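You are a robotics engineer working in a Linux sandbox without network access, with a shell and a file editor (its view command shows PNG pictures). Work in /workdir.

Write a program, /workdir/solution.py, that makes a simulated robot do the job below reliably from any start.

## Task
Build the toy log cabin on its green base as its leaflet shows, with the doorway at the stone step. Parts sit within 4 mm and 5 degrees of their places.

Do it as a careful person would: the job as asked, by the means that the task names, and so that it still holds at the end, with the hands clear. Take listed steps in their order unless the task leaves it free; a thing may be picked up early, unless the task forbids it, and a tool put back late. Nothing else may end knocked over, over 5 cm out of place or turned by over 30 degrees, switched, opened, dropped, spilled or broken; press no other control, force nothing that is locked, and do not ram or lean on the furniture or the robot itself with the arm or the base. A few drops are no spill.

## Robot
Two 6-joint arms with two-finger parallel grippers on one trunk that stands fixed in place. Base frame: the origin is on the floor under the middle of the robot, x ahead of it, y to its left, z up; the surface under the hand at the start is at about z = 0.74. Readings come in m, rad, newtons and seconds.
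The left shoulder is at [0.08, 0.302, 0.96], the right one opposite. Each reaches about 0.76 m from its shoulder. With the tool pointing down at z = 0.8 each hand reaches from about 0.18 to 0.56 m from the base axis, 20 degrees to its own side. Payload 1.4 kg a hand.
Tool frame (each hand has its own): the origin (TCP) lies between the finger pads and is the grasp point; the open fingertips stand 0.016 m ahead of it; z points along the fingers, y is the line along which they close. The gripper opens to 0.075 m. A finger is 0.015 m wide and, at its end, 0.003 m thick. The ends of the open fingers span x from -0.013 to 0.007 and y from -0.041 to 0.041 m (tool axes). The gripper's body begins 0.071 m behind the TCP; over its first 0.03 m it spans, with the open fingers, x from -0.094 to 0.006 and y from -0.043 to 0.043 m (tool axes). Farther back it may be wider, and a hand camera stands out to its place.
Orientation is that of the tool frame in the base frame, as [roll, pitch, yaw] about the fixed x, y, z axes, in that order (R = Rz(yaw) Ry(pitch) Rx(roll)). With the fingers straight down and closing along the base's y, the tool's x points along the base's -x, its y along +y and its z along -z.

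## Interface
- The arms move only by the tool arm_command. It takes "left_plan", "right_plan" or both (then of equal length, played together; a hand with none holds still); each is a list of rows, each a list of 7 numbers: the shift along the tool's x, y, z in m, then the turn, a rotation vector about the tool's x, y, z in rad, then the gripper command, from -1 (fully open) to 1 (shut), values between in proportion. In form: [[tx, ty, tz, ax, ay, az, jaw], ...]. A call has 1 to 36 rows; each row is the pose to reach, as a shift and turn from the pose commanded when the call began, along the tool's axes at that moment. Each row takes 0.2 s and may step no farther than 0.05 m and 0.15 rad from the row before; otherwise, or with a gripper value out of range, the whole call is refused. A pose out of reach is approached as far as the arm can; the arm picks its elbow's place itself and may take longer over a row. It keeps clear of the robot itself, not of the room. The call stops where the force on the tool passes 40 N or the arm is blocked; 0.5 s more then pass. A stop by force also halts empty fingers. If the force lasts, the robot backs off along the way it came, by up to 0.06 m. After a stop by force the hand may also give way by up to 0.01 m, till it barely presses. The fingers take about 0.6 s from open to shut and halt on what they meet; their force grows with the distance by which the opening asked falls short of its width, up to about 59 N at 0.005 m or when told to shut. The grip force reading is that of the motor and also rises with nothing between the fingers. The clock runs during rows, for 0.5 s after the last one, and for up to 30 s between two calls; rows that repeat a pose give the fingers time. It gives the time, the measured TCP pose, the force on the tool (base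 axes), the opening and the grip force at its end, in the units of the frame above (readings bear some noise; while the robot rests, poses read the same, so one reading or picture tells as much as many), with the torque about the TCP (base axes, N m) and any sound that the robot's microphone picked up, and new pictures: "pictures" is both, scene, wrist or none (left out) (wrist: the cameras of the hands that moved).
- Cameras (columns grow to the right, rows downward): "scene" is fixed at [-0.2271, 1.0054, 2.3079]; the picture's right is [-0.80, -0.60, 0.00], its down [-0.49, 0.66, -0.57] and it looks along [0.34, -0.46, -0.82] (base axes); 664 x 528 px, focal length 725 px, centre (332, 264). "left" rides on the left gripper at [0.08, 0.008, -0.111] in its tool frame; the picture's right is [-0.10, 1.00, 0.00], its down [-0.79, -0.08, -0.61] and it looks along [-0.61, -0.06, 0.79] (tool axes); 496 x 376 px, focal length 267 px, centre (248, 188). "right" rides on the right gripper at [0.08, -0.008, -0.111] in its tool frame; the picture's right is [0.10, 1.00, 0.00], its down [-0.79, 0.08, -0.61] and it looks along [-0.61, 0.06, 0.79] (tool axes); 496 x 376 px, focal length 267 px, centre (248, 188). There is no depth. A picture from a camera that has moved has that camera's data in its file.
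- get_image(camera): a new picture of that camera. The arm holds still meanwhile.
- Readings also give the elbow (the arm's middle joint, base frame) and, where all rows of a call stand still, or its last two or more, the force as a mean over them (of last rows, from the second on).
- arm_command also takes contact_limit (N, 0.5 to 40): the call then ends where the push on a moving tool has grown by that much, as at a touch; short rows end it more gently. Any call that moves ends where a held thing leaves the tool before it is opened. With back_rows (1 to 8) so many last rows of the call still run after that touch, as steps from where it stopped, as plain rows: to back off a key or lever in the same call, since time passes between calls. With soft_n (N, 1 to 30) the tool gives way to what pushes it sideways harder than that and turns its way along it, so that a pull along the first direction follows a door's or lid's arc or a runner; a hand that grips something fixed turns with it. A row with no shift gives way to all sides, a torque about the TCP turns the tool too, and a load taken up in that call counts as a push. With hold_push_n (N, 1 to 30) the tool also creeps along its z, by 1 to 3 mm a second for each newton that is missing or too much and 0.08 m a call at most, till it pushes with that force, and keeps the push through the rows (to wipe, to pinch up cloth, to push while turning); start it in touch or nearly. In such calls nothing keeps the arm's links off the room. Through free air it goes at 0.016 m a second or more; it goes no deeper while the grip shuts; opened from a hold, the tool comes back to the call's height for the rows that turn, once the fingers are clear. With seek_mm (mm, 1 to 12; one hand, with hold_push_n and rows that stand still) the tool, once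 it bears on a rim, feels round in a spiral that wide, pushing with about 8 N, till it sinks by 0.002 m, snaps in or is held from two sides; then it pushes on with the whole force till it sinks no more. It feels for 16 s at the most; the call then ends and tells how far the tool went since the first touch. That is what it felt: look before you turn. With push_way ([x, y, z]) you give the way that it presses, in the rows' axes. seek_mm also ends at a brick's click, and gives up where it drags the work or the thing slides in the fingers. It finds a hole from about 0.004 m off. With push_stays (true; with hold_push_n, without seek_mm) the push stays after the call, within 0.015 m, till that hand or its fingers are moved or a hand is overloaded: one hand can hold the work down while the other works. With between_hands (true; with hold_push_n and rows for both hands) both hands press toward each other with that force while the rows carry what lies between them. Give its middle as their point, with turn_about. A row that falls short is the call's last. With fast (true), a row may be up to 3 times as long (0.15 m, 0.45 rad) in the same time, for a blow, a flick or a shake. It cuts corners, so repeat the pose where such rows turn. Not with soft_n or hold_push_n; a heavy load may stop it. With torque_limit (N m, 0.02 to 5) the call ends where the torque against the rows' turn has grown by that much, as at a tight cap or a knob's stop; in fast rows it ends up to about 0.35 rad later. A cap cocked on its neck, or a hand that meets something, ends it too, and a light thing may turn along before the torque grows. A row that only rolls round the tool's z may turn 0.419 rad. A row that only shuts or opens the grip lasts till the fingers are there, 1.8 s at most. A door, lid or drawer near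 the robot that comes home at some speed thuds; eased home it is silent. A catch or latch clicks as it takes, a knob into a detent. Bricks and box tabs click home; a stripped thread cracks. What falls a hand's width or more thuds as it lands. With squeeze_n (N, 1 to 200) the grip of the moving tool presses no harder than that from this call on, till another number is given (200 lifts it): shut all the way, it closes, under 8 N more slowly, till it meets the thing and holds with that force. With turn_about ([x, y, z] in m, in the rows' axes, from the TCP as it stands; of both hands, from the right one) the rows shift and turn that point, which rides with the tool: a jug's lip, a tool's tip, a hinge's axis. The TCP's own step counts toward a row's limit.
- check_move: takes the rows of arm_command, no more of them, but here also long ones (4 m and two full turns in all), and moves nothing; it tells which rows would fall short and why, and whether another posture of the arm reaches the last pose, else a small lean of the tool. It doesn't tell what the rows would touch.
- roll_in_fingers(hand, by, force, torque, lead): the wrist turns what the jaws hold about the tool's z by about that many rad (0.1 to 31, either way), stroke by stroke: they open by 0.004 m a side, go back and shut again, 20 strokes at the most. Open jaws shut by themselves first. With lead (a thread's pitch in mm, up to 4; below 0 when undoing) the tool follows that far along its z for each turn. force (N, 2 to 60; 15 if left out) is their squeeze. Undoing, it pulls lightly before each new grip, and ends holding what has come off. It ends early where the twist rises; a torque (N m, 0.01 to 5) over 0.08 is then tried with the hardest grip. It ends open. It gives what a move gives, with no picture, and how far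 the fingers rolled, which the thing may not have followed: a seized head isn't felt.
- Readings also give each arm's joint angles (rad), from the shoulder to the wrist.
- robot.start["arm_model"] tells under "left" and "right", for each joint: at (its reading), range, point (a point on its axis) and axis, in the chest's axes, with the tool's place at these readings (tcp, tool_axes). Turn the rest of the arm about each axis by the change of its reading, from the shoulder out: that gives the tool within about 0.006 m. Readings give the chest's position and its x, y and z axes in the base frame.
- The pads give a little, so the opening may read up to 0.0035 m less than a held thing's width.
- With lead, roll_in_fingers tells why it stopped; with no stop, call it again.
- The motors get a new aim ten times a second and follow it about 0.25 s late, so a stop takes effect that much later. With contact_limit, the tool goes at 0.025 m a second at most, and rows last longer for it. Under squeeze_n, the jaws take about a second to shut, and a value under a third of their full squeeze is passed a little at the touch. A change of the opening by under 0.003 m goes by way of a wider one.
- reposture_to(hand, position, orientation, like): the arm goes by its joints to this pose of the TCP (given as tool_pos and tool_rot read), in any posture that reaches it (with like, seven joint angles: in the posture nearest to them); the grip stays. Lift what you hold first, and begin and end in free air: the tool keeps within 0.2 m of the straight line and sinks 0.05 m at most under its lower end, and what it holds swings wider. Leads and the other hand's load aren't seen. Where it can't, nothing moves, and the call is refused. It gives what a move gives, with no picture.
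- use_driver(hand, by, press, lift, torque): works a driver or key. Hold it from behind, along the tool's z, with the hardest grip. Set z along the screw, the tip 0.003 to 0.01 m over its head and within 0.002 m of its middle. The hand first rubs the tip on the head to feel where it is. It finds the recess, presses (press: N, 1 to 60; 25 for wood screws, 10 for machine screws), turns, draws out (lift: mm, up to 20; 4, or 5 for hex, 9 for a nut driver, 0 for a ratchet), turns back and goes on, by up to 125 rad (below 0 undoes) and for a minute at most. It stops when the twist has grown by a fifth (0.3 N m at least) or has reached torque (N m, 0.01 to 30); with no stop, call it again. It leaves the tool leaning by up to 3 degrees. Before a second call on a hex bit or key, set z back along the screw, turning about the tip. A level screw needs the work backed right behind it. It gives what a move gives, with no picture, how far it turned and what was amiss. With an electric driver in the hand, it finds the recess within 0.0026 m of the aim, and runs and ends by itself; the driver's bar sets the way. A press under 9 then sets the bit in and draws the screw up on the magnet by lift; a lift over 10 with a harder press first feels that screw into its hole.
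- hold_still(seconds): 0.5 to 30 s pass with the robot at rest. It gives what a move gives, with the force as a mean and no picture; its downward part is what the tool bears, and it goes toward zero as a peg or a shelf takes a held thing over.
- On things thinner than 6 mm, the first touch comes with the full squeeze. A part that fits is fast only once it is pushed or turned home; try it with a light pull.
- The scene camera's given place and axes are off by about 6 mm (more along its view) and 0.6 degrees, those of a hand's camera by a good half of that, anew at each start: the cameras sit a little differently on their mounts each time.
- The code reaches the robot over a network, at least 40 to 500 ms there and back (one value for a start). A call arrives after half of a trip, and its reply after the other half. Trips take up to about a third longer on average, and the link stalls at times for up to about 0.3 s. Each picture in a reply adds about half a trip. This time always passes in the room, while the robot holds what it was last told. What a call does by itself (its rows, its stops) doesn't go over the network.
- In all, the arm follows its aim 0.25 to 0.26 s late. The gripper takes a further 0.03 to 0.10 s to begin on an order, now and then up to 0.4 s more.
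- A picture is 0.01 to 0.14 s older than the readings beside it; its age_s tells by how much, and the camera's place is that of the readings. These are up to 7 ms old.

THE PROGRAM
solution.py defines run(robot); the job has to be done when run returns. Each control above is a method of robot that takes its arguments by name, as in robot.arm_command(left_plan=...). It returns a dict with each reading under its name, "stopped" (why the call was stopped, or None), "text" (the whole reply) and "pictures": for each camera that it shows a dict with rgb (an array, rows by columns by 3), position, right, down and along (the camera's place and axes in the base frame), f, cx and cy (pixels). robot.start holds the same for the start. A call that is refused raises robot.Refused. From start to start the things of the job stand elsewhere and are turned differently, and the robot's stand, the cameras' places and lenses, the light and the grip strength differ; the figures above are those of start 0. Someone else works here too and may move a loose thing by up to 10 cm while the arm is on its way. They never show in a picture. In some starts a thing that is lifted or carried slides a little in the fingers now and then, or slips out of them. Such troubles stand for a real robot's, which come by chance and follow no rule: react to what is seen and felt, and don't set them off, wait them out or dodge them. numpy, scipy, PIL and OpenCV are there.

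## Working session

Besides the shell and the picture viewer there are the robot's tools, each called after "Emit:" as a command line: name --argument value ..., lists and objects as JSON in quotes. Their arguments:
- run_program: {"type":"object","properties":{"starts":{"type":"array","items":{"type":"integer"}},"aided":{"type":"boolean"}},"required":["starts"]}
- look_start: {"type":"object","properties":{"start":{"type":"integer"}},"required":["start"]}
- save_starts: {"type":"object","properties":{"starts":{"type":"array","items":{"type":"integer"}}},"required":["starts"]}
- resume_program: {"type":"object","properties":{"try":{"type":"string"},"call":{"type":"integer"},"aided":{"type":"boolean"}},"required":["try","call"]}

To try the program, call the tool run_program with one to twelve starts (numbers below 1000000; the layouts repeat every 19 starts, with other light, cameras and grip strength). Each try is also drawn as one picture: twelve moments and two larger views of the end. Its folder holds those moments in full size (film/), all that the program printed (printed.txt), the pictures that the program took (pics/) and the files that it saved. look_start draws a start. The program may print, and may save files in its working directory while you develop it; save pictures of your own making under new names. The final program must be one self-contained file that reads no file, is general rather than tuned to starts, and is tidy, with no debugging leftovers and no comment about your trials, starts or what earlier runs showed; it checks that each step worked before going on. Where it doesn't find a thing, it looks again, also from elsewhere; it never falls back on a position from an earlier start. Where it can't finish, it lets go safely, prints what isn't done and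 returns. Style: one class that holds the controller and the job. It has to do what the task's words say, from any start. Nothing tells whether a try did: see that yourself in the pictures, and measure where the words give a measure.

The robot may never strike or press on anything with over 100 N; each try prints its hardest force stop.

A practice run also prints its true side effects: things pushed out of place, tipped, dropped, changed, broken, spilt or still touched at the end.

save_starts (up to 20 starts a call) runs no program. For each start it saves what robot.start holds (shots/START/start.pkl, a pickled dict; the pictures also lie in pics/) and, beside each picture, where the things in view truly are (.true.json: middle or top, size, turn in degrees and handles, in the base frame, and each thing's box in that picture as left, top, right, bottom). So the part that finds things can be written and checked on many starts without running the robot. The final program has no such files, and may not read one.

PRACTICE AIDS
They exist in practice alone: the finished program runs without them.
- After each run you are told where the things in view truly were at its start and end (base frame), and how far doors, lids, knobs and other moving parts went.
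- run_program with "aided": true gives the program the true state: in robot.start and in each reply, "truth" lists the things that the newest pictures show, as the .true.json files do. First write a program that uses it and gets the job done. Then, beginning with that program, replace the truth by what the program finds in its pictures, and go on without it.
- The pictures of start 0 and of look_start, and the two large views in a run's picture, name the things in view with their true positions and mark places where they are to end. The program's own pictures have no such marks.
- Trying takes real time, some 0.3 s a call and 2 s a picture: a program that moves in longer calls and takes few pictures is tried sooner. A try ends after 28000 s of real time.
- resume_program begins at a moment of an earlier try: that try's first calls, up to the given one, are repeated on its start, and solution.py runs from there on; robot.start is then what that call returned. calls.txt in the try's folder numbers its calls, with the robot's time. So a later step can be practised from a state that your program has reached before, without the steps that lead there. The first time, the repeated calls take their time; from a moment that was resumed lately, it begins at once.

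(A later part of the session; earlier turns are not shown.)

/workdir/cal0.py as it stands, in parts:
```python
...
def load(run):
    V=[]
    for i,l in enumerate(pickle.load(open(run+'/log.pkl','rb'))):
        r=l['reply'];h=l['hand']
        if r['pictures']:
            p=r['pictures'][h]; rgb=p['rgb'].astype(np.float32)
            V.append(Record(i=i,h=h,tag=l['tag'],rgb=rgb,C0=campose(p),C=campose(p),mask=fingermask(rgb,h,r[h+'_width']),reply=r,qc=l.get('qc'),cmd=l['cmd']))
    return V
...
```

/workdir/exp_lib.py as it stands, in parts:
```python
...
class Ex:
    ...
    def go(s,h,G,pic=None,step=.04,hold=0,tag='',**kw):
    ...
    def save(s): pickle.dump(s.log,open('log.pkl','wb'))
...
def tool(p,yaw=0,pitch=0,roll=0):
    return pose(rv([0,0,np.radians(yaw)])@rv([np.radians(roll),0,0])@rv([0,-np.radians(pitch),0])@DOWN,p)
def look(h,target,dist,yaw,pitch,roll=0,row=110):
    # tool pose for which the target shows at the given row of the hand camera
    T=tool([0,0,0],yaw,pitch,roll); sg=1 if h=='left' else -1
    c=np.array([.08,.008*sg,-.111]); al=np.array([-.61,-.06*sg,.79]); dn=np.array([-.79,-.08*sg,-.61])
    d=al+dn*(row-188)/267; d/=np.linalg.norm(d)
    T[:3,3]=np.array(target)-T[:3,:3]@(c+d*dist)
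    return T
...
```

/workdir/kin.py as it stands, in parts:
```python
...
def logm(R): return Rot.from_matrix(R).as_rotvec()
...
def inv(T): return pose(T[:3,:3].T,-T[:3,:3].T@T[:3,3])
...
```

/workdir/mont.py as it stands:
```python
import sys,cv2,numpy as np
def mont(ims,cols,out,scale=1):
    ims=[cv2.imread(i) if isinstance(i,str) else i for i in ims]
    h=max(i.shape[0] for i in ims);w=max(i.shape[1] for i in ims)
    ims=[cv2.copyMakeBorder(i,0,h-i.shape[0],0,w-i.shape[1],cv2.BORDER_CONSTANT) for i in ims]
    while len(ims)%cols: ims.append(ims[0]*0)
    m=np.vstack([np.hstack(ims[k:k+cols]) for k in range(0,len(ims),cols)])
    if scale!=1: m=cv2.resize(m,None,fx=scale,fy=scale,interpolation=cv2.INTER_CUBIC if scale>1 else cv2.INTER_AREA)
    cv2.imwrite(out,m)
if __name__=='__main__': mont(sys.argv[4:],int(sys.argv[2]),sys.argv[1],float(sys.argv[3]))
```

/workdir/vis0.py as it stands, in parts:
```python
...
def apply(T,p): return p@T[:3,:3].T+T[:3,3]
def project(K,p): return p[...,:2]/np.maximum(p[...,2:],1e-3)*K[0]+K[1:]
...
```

View /workdir/v/a.png

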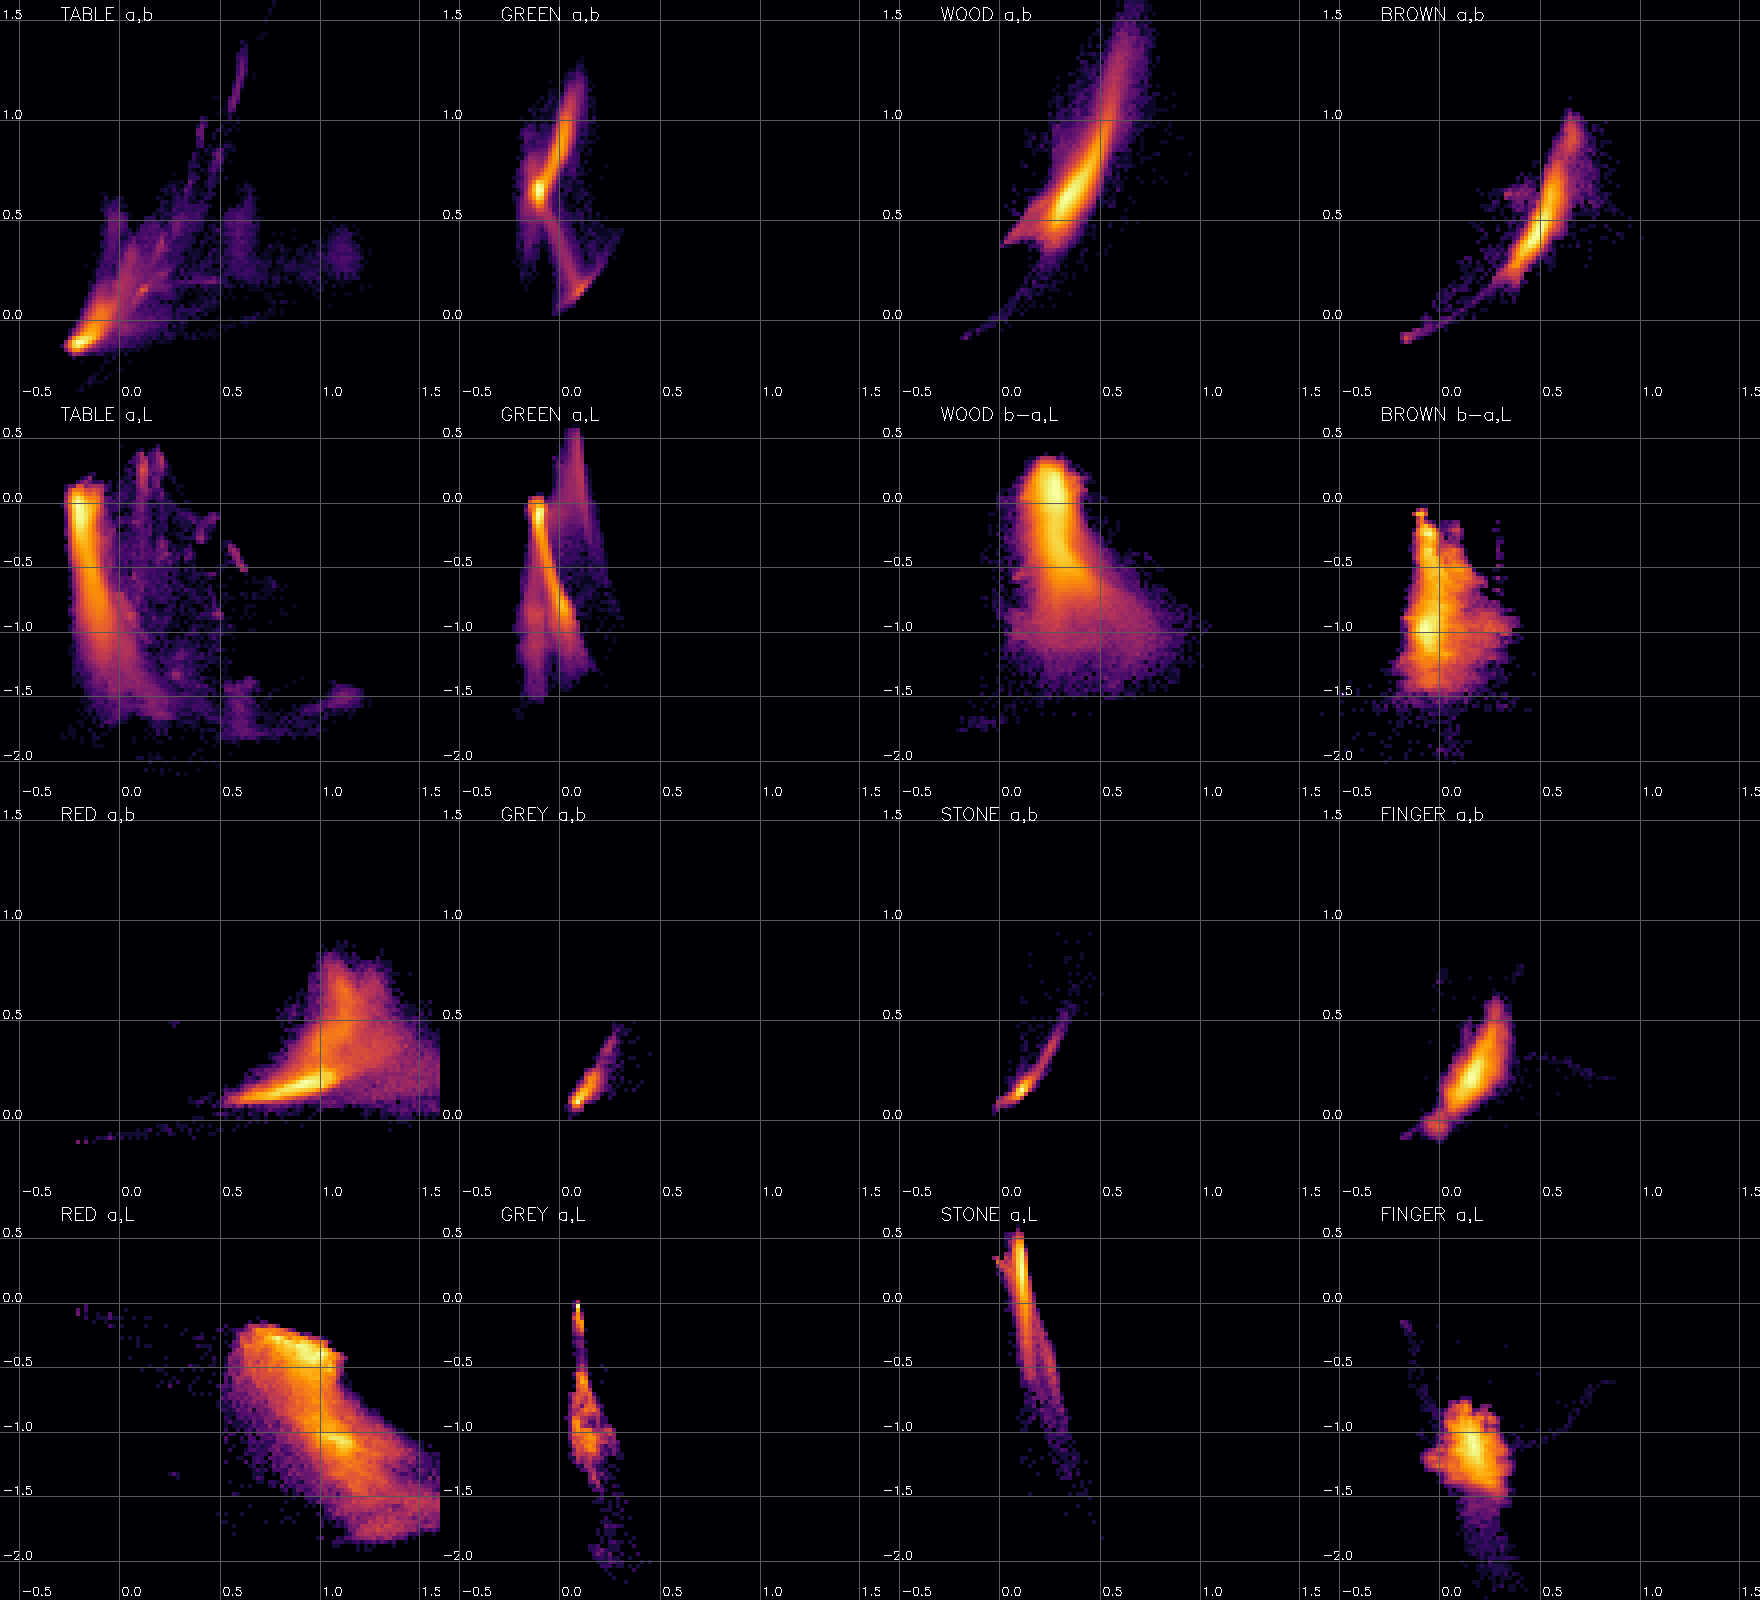

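```bash
cd /workdir && cat > e4.py <<'E'
def run(robot):
    e=Ex(robot)
    try: job(e)
    finally: e.save()
def job(e):
    r=e.r
    e.go('left',tool([.30,.40,.98]),tag='park')
    for yaw in (0,90,135):
        e.go('right',tool([.36,-.12,.86],yaw+0),tag='model')
        e.go('left',look('left',[.36,-.12,.98],.36,-75,50,row=90),tag='see',pic='wrist',hold=3)
    e.go('left',look('left',[.1,0,.88],.3,-130,15,row=90),tag='plate',pic='wrist',hold=3)
    e.go('left',look('left',[.1,.3,.88],.27,0,-15,row=60),tag='plate',pic='wrist',hold=3)
    e.go('right',tool([.30,-.40,.98]),tag='park')
    h='left'
    e.go(h,tool([.30,.30,.9]),tag='park')
    for y in (.3,.15):
      for yaw,pitch,roll in [(0,0,0),(0,-15,0),(80,0,0),(-80,0,0)]:
        out=[]
        for x in (.26,.24,.22,.2,.18,.16):
            G=tool([x,y,.76],yaw+(0 if y>.2 else -40*(yaw>0)),pitch,roll); D=inv(e.cmd[h])@G
            t=r.check_move(left_plan=[[*map(float,D[:3,3]),*map(float,logm(D[:3,:3])),-1]])
            out.append(t['text'][:160])
        print(y,yaw,pitch,roll); [print('   ',o) for o in out]
    e.jaw[h]=.3
    for pitch,x in ((55,.70),(65,.72)):
        e.go(h,tool([x,.46,.88],14,pitch),tag='lean')
        for z in (.82,.80,.79,.78,.77,.76,.75,.74,.73):
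            e.go(h,tool([x,.46,z],14,pitch),tag='lean%d z%.2f'%(pitch,z),hold=2,pic='wrist' if z in(.8,.73) else None)
        e.go(h,tool([x,.46,.88],14,pitch),tag='lean')
    e.go(h,tool([.30,.40,.98]),tag='park')
E
cat kin.py exp_lib.py e4.py > solution.py
```

```text
(no output)
```

Emit:
run_program --starts '[13]' --aided true

```text
start 13: the program ran to its end; ended at 65 s after 82 calls; force stops 0; side effects: none; picture: runs/007_start13/film.png
truly, at the start (base frame, m): cabin base middle [0.392, 0.005, 0.756], turned -97.0 degrees; short log middle [0.318, 0.52, 0.75], turned -110.0 degrees; short log middle [0.266, 0.412, 0.75], turned -164.0 degrees; long log middle [0.216, 0.188, 0.75], turned -98.0 degrees; medium log middle [0.282, -0.152, 0.75], turned -1.0 degrees; medium log middle [0.276, -0.202, 0.75], turned 2.0 degrees; short log middle [0.356, 0.366, 0.75], turned 170.0 degrees; short log middle [0.506, 0.454, 0.75], turned 13.0 degrees; long log middle [0.297, 0.231, 0.75], turned -102.0 degrees; medium log middle [0.282, -0.248, 0.75], turned 3.0 degrees; medium log middle [0.281, -0.302, 0.75], turned 7.0 degrees; long log middle [0.369, 0.233, 0.75], turned -89.0 degrees; long log middle [0.449, 0.289, 0.75], turned -101.0 degrees; gable middle [0.33, -0.359, 0.765], turned -97.0 degrees; roof panel middle [0.426, -0.227, 0.749], turned -85.0 degrees; gable middle [0.355, -0.47, 0.765], turned 161.0 degrees
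truly, at the end (base frame, m): cabin base middle [0.392, 0.005, 0.756], turned -97.0 degrees; short log middle [0.318, 0.52, 0.75], turned -110.0 degrees; short log middle [0.266, 0.412, 0.75], turned -164.0 degrees; long log middle [0.216, 0.188, 0.75], turned -98.0 degrees; medium log middle [0.282, -0.152, 0.75], turned -1.0 degrees; medium log middle [0.276, -0.202, 0.75], turned 2.0 degrees; short log middle [0.356, 0.366, 0.75], turned 170.0 degrees; short log middle [0.506, 0.454, 0.75], turned 13.0 degrees; long log middle [0.297, 0.231, 0.75], turned -102.0 degrees; medium log middle [0.282, -0.248, 0.75], turned 3.0 degrees; medium log middle [0.281, -0.302, 0.75], turned 7.0 degrees; long log middle [0.369, 0.233, 0.75], turned -89.0 degrees; long log middle [0.449, 0.289, 0.75], turned -101.0 degrees; gable middle [0.33, -0.359, 0.765], turned -97.0 degrees; roof panel middle [0.426, -0.227, 0.749], turned -85.0 degrees; gable middle [0.355, -0.47, 0.765], turned 161.0 degrees
3 m and 0.524 rad; no clear posture reaches the last pose from here)
lean left t 35.3 err mm [-7.7 -7.6  2.7] deg [-0.75  1.58 -1.17] F [-15.5, -3.2, -0.1] w 0.0263 None
lean55 z0.82 left t 36.7 err mm [ 2.  -4.3 15.5] deg [-0.24 -0.48 -1.11] F [-0.8, -0.3, 2.5] w 0.0263 None
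lean55 z0.80 left t 37.9 err mm [ 4.8 -3.  20.3] deg [-0.08 -1.14 -1.12] F [1.0, -0.8, 4.1] w 0.0263 None
lean55 z0.79 left t 39.1 err mm [ 5.9 -2.4 23.7] deg [ 0.02 -1.53 -1.12] F [0.5, -0.3, 4.1] w 0.0263 None
lean55 z0.78 left t 40.3 err mm [ 5.6 -2.3 23.9] deg [-0.01 -1.42 -1.06] F [0.7, -0.8, 4.4] w 0.0263 None
lean55 z0.77 left t 41.5 err mm [ 4.8 -2.2 21.9] deg [-0.07 -1.14 -1.12] F [0.1, -0.6, 5.2] w 0.0263 None
lean55 z0.76 left t 42.7 err mm [ 2.3 -2.9 18. ] deg [-0.27 -0.36 -1.11] F [-5.0, -1.4, 4.4] w 0.0263 None
lean55 z0.75 left t 43.9 err mm [ 4.3 -2.5 25.3] deg [-0.07 -1.14 -1.12] F [-8.9, -2.0, 7.0] w 0.0263 None
lean55 z0.74 left t 45.1 err mm [ 6.  -1.6 34.4] deg [ 0.08 -1.75 -1.12] F [-14.6, -4.3, 7.6] w 0.0263 None
lean55 z0.73 left t 46.3 err mm [ 9.5 -1.4 43.8] deg [ 0.28 -2.59 -1.12] F [-18.0, -4.8, 11.7] w 0.0263 None
lean left t 47.7 err mm [  1.9  -4.3 -19. ] deg [-0.3  -0.49 -1.09] F [-1.0, 0.1, -3.8] w 0.0263 None
lean left t 48.7 err mm [ -8.8  -4.6 -25.5] deg [-1.33  4.3  -1.21] F [12.1, 3.1, -2.5] w 0.0263 None
lean65 z0.82 left t 50.1 err mm [ 1.3 -1.1 20.3] deg [ 0.04 -1.02 -1.06] F [1.0, -0.4, 4.0] w 0.0263 None
lean65 z0.80 left t 51.3 err mm [ 1.7 -1.2 19.3] deg [ 0.04 -1.02 -1.18] F [2.4, 1.3, 3.1] w 0.0263 None
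lean65 z0.79 left t 52.5 err mm [-0.5 -1.4 15.2] deg [-0.1  -0.47 -1.18] F [-5.2, -0.5, 4.0] w 0.0263 None
lean65 z0.78 left t 53.7 err mm [-3.1 -2.1 10. ] deg [-0.29  0.31 -1.12] F [-8.8, -2.2, 4.3] w 0.0263 None
lean65 z0.77 left t 54.9 err mm [-2.9 -1.5 16.9] deg [-0.28  0.25 -1.18] F [-15.6, -3.7, 7.1] w 0.0263 None
lean65 z0.76 left t 56.1 err mm [ 0.6 -0.3 27.4] deg [-0.06 -0.34 -0.96] F [-17.9, -4.4, 12.6] w 0.0263 None
lean65 z0.75 left t 57.3 err mm [ 1.5  1.1 36.3] deg [-0.01 -0.33 -0.8 ] F [-19.4, -4.7, 15.6] w 0.0263 None
lean65 z0.74 left t 58.5 err mm [ 3.1  1.  43.7] deg [-0.08  0.18 -0.76] F [-20.9, -4.8, 18.8] w 0.0263 None
lean65 z0.73 left t 59.6 err mm [ 3.8  1.4 50.9] deg [-0.16  0.81 -0.59] F [-20.5, -5.0, 23.5] w 0.0263 None
lean left t 61.1 err mm [ 8.9  1.7 -8.8] deg [ 0.44 -1.64 -0.53] F [3.7, 1.5, -1.9] w 0.0263 None
park left t 64.5 err mm [12.6  6.3 -4. ] deg [ 1.53 -1.19  0.68] F [8.2, 0.6, 3.8] w 0.0263 None
```

```bash
cd /workdir && head -60 runs/007_start13/printed.txt | cut -c1-170; python -c "
import pickle,cv2,numpy as np
from mont import mont
L=pickle.load(open('runs/007_start13/log.pkl','rb'))
ims=[]
for i,l in enumerate(L):
    r=l['reply']
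    for h,p in (r['pictures'] or {}).items():
        im=cv2.rotate(((p['rgb'][...,::-1]/255)**.7*255).astype(np.uint8),cv2.ROTATE_180); cv2.putText(im,str(i)+h,(5,20),0,.6,(0,255,255),2); ims.append(im)
mont(ims[:9],3,'v/a.png',1.2)
"; ls runs/007_start13/film
```

```text
park left t 2.0 err mm [12.5  0.6 -7.1] deg [ 0.05 -0.8   1.98] F [8.7, 1.8, 2.0] w 0.0748 None
model right t 3.2 err mm [-14.5  -1.4   6.6] deg [-0.2   2.41 -0.32] F [-6.0, -2.1, 0.9] w 0.0751 None
see left t 6.9 err mm [ -1.9   5.3 -16.9] deg [2.76 3.6  1.56] F [0.6, -0.2, -2.6] w 0.0748 None
model right t 10.0 err mm [-3.3 -2.7 -5.1] deg [-0.36  1.88 -2.31] F [5.8, 2.4, -0.6] w 0.0751 None
see left t 11.4 err mm [ -2.    5.1 -15.7] deg [2.59 3.38 1.56] F [1.1, -0.1, -2.6] w 0.0748 None
model right t 13.3 err mm [-4.2 -4.  -7.7] deg [-0.85  2.48 -2.99] F [8.3, 4.7, -0.7] w 0.0751 None
see left t 14.7 err mm [ -1.9   4.9 -15. ] deg [2.51 3.27 1.53] F [1.8, -0.8, -2.2] w 0.0748 None
plate left t 17.7 err mm [-0.4 -0.5  0.2] deg [-1.01  0.95  1.08] F [-1.9, 6.5, -7.4] w 0.0748 None
unreachable 0.05071116146838874 0.20745500753523036 [ 0.01532388 -0.23563549  1.92556199  1.50589     1.56687253  0.01432354]
plate left t 22.5 err mm [11.2 -3.3 -1.5] deg [-1.13 -0.81 -1.1 ] F [5.6, -0.4, 3.0] w 0.0748 None
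park right t 26.7 err mm [  0.6  -0.3 -10.1] deg [0.19 1.09 1.41] F [0.4, 0.2, -4.3] w 0.0751 None
park left t 28.1 err mm [-2.5 -5.5 11.9] deg [-1.    0.58 -0.72] F [1.0, -1.6, 4.3] w 0.0748 None
0.3 0 0 0
    every row is in reach
    every row is in reach
    every row is in reach
    left hand would fall short: row 1 (row 1: the arm would meet the robot's body; short by 0.009 m and 0.0 rad; no clear posture reaches the last pose from here; i
    left hand would fall short: row 1 (row 1: the arm would meet the robot's body; short by 0.069 m and 0.0 rad; no clear posture reaches the last pose from here; i
    left hand would fall short: row 1 (row 1: the arm would meet the robot's body; short by 0.098 m and 0.0 rad; no clear posture reaches the last pose from here; i
0.3 0 -15 0
    every row is in reach
    every row is in reach
    every row is in reach
    every row is in reach
    every row is in reach
    left hand would fall short: row 1 (row 1: the arm would meet the robot's body; short by 0.059 m and 0.087 rad; no clear posture reaches the last pose from here;
0.3 80 0 0
    every row is in reach
    every row is in reach
    left hand would fall short: row 1 (row 1: the arm would meet the robot's body; short by 0.011 m and 0.105 rad; no clear posture reaches the last pose from here;
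    left hand would fall short: row 1 (row 1: the arm would meet the robot's body; short by 0.037 m and 0.297 rad; no clear posture reaches the last pose from here;
    left hand would fall short: row 1 (row 1: the arm would meet the robot's body; short by 0.057 m and 0.436 rad; no clear posture reaches the last pose from here)
    left hand would fall short: row 1 (row 1: the arm would meet the robot's body; short by 0.075 m and 0.524 rad; no clear posture reaches the last pose from here)
0.3 -80 0 0
    every row is in reach
    every row is in reach
    left hand would fall short: row 1 (row 1: the arm would meet the robot's body; short by 0.012 m and 0.105 rad; no clear posture reaches the last pose from here;
    left hand would fall short: row 1 (row 1: the arm would meet the robot's body; short by 0.039 m and 0.314 rad; no clear posture reaches the last pose from here;
    left hand would fall short: row 1 (row 1: the arm would meet the robot's body; short by 0.059 m and 0.454 rad; no clear posture reaches the last pose from here)
    left hand would fall short: row 1 (row 1: the arm would meet the robot's body; short by 0.075 m and 0.524 rad; no clear posture reaches the last pose from here)
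0.15 0 0 0
    every row is in reach
    every row is in reach
    every row is in reach
    every row is in reach
    every row is in reach
    left hand would fall short: row 1 (row 1: the arm would meet the robot's body; short by 0.02 m and 0.0 rad; no clear posture reaches the last pose from here; it
0.15 0 -15 0
    every row is in reach
    every row is in reach
    every row is in reach
    every row is in reach
    every row is in reach
    every row is in reach
0.15 80 0 0
    every row is in reach
    every row is in reach
    every row is in reach
    left hand would fall short: row 1 (row 1: the arm would meet the robot's body; short by 0.014 m and 0.035 rad; no clear posture reaches the last pose from here;
    left hand would fall short: row 1 (row 1: the arm would meet the robot's body; short by 0.046 m and 0.122 rad; no clear posture reaches the last pose from here)
00_0s.png
01_7s.png
02_13s.png
03_23s.png
04_28s.png
05_35s.png
06_35s.png
07_42s.png
08_48s.png
09_54s.png
10_60s.png
11_65s.png
```

View /workdir/v/a.png

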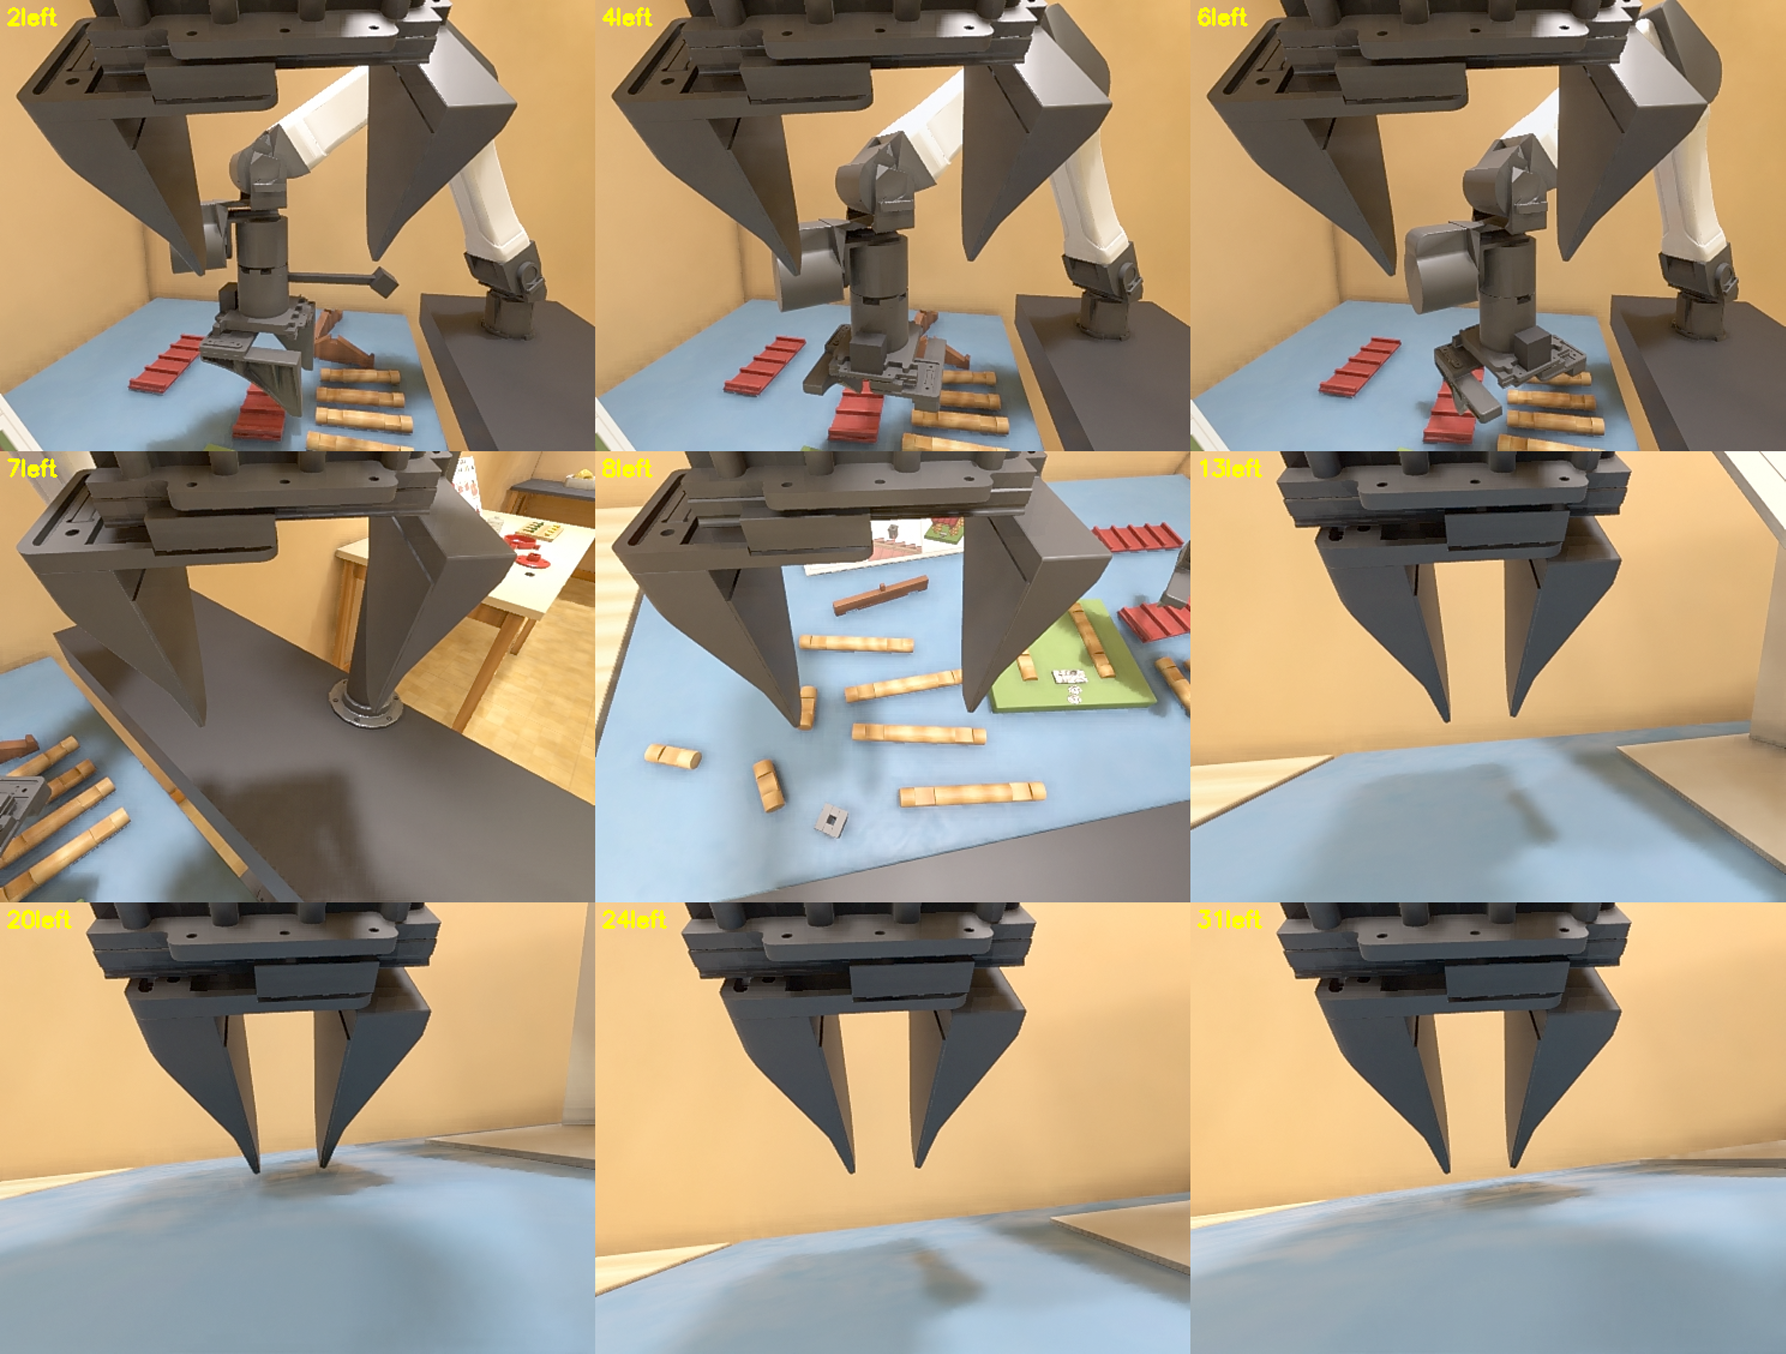

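View /workdir/runs/007_start13/film.png

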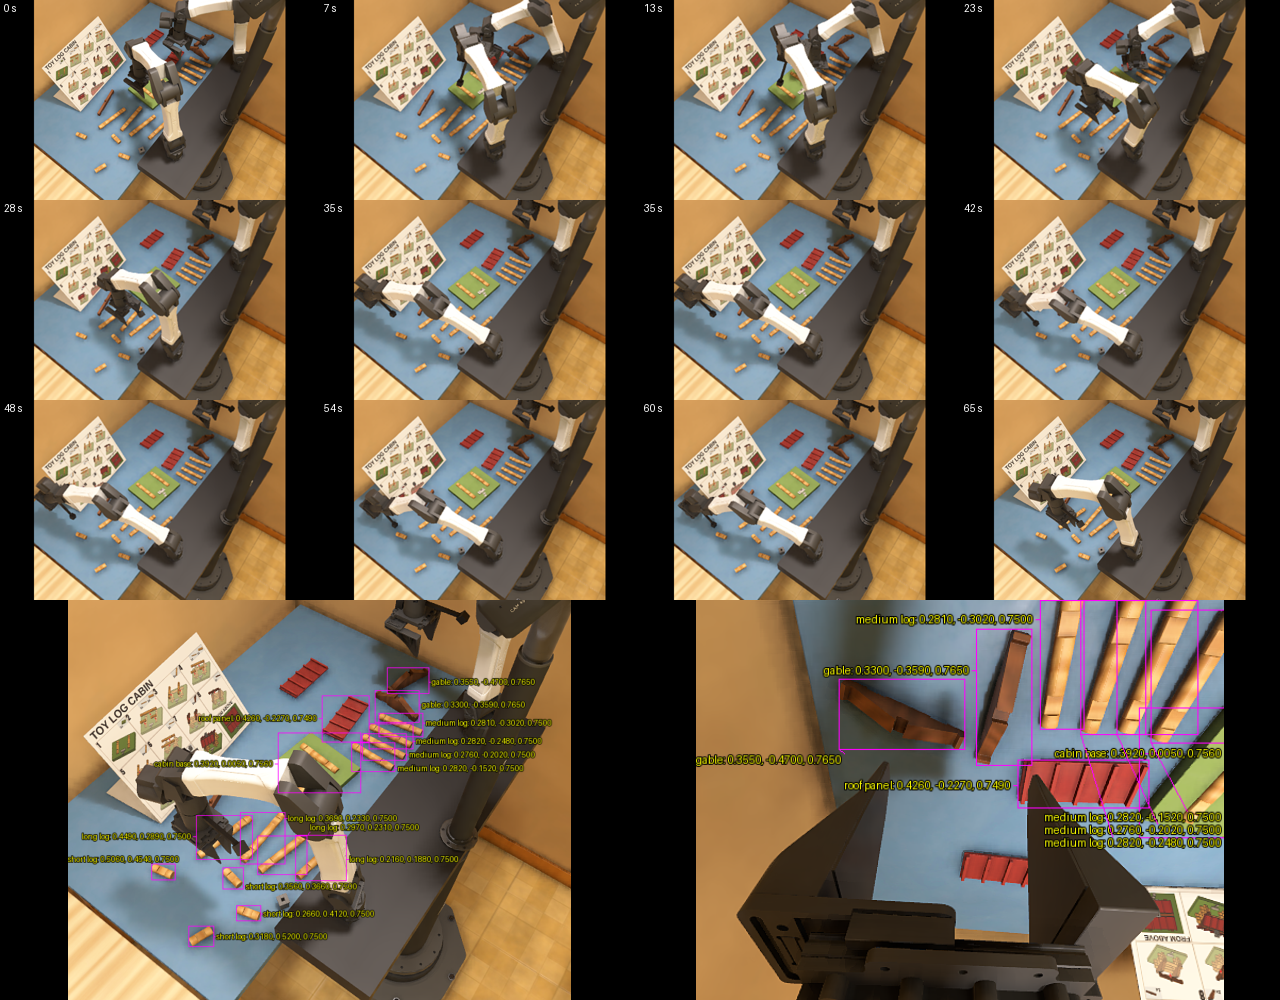

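```bash
cd /workdir && df -h . /tmp | cat; cat > m1.py <<'E'
from cal2 import *
P=pickle.load(open('b9.pkl','rb'))[0]; print({k:round(float(v),2) for k,v in P.items()})
cams=pickle.load(open('scams.pkl','rb'))
ims=[]
for i in (9,2):
    s=pickle.load(open(f'shots/{i}/start.pkl','rb')); im=cv2.resize(s['pictures']['scene']['rgb'][...,::-1],None,fx=1.5,fy=1.5,interpolation=cv2.INTER_CUBIC); K,C=cams[i]; K=K*1.5
    def line(pts,c):
        u=project(K,apply(inv(C),np.array(pts,float))).astype(np.int32); cv2.polylines(im,[u],True,c,1,cv2.LINE_AA)
    line([(.15,.41,.853),(.15,-.41,.853),(-.1,-.41,.853),(-.1,.41,.853)],(0,255,255))
    line([(.15,.41,.81),(.15,-.41,.81)],(0,255,0))
    a,b={9:((.527,.397),(.552,-.022)),2:((.703,.393),(.715,-.03))}[i]
    for lean,c in((20,(255,0,0)),(25,(0,0,255))):
        d=np.array([b[1]-a[1],a[0]-b[0]]); d/=-np.linalg.norm(d); up=np.r_[d*np.sin(np.radians(lean)),np.cos(np.radians(lean))]*.297
        A,B=np.r_[a,.745],np.r_[b,.745]; line([A,B,B+up,A+up],c)
    ims.append(im)
mont(ims,2,'v/a.png')
E
python m1.py
```

```text
Filesystem      Size  Used Avail Use% Mounted on
/dev/vda        252G  1.7G   80G   3% /
/dev/vda        252G  1.7G   80G   3% /
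{'r': 10.45, 'lh': 9.5, 'nz': 4.59, 'nw': 11.16, 'X': 55.0, 'Y': 40.0, 'll': 82.0, 'lm': 67.0, 'ls': 27.0, 'bt': 19.76, 'by': 9.92, 'sz': 21.47, 'sx': 21.49, 'sy0': -63.11, 'sy1': -44.27, 'sh': 5.83, 'gt': 8.89, 'gn': 11.34, 'gd': 3.98, 'gs': 6.84, 'gf': 38.99, 'gh': 48.96, 'gx': 66.78, 'gz': 14.35, 'glx': 69.98, 'glz': 21.54, 'gez': 18.59, 'rl': 81.38, 'rw': 5.93, 'rh': 21.51, 'rn': 10.35, 'rd': 4.2, 'pw': 3.34, 'ph': 11.72, 'cw': 10.9, 'cc': 12.85, 'ch': 30.51, 'ct': 4.65, 'co': 4.21, 'fz0': 5.26, 'fz1': 10.05, 'fz2': 17.38, 'fr': 2.7, 'fp': 37.99, 'fe': 76.01, 'fw': 33.31, 'fcx': 40.0, 'fcw': 3.0, 'fcy': 28.0}
```

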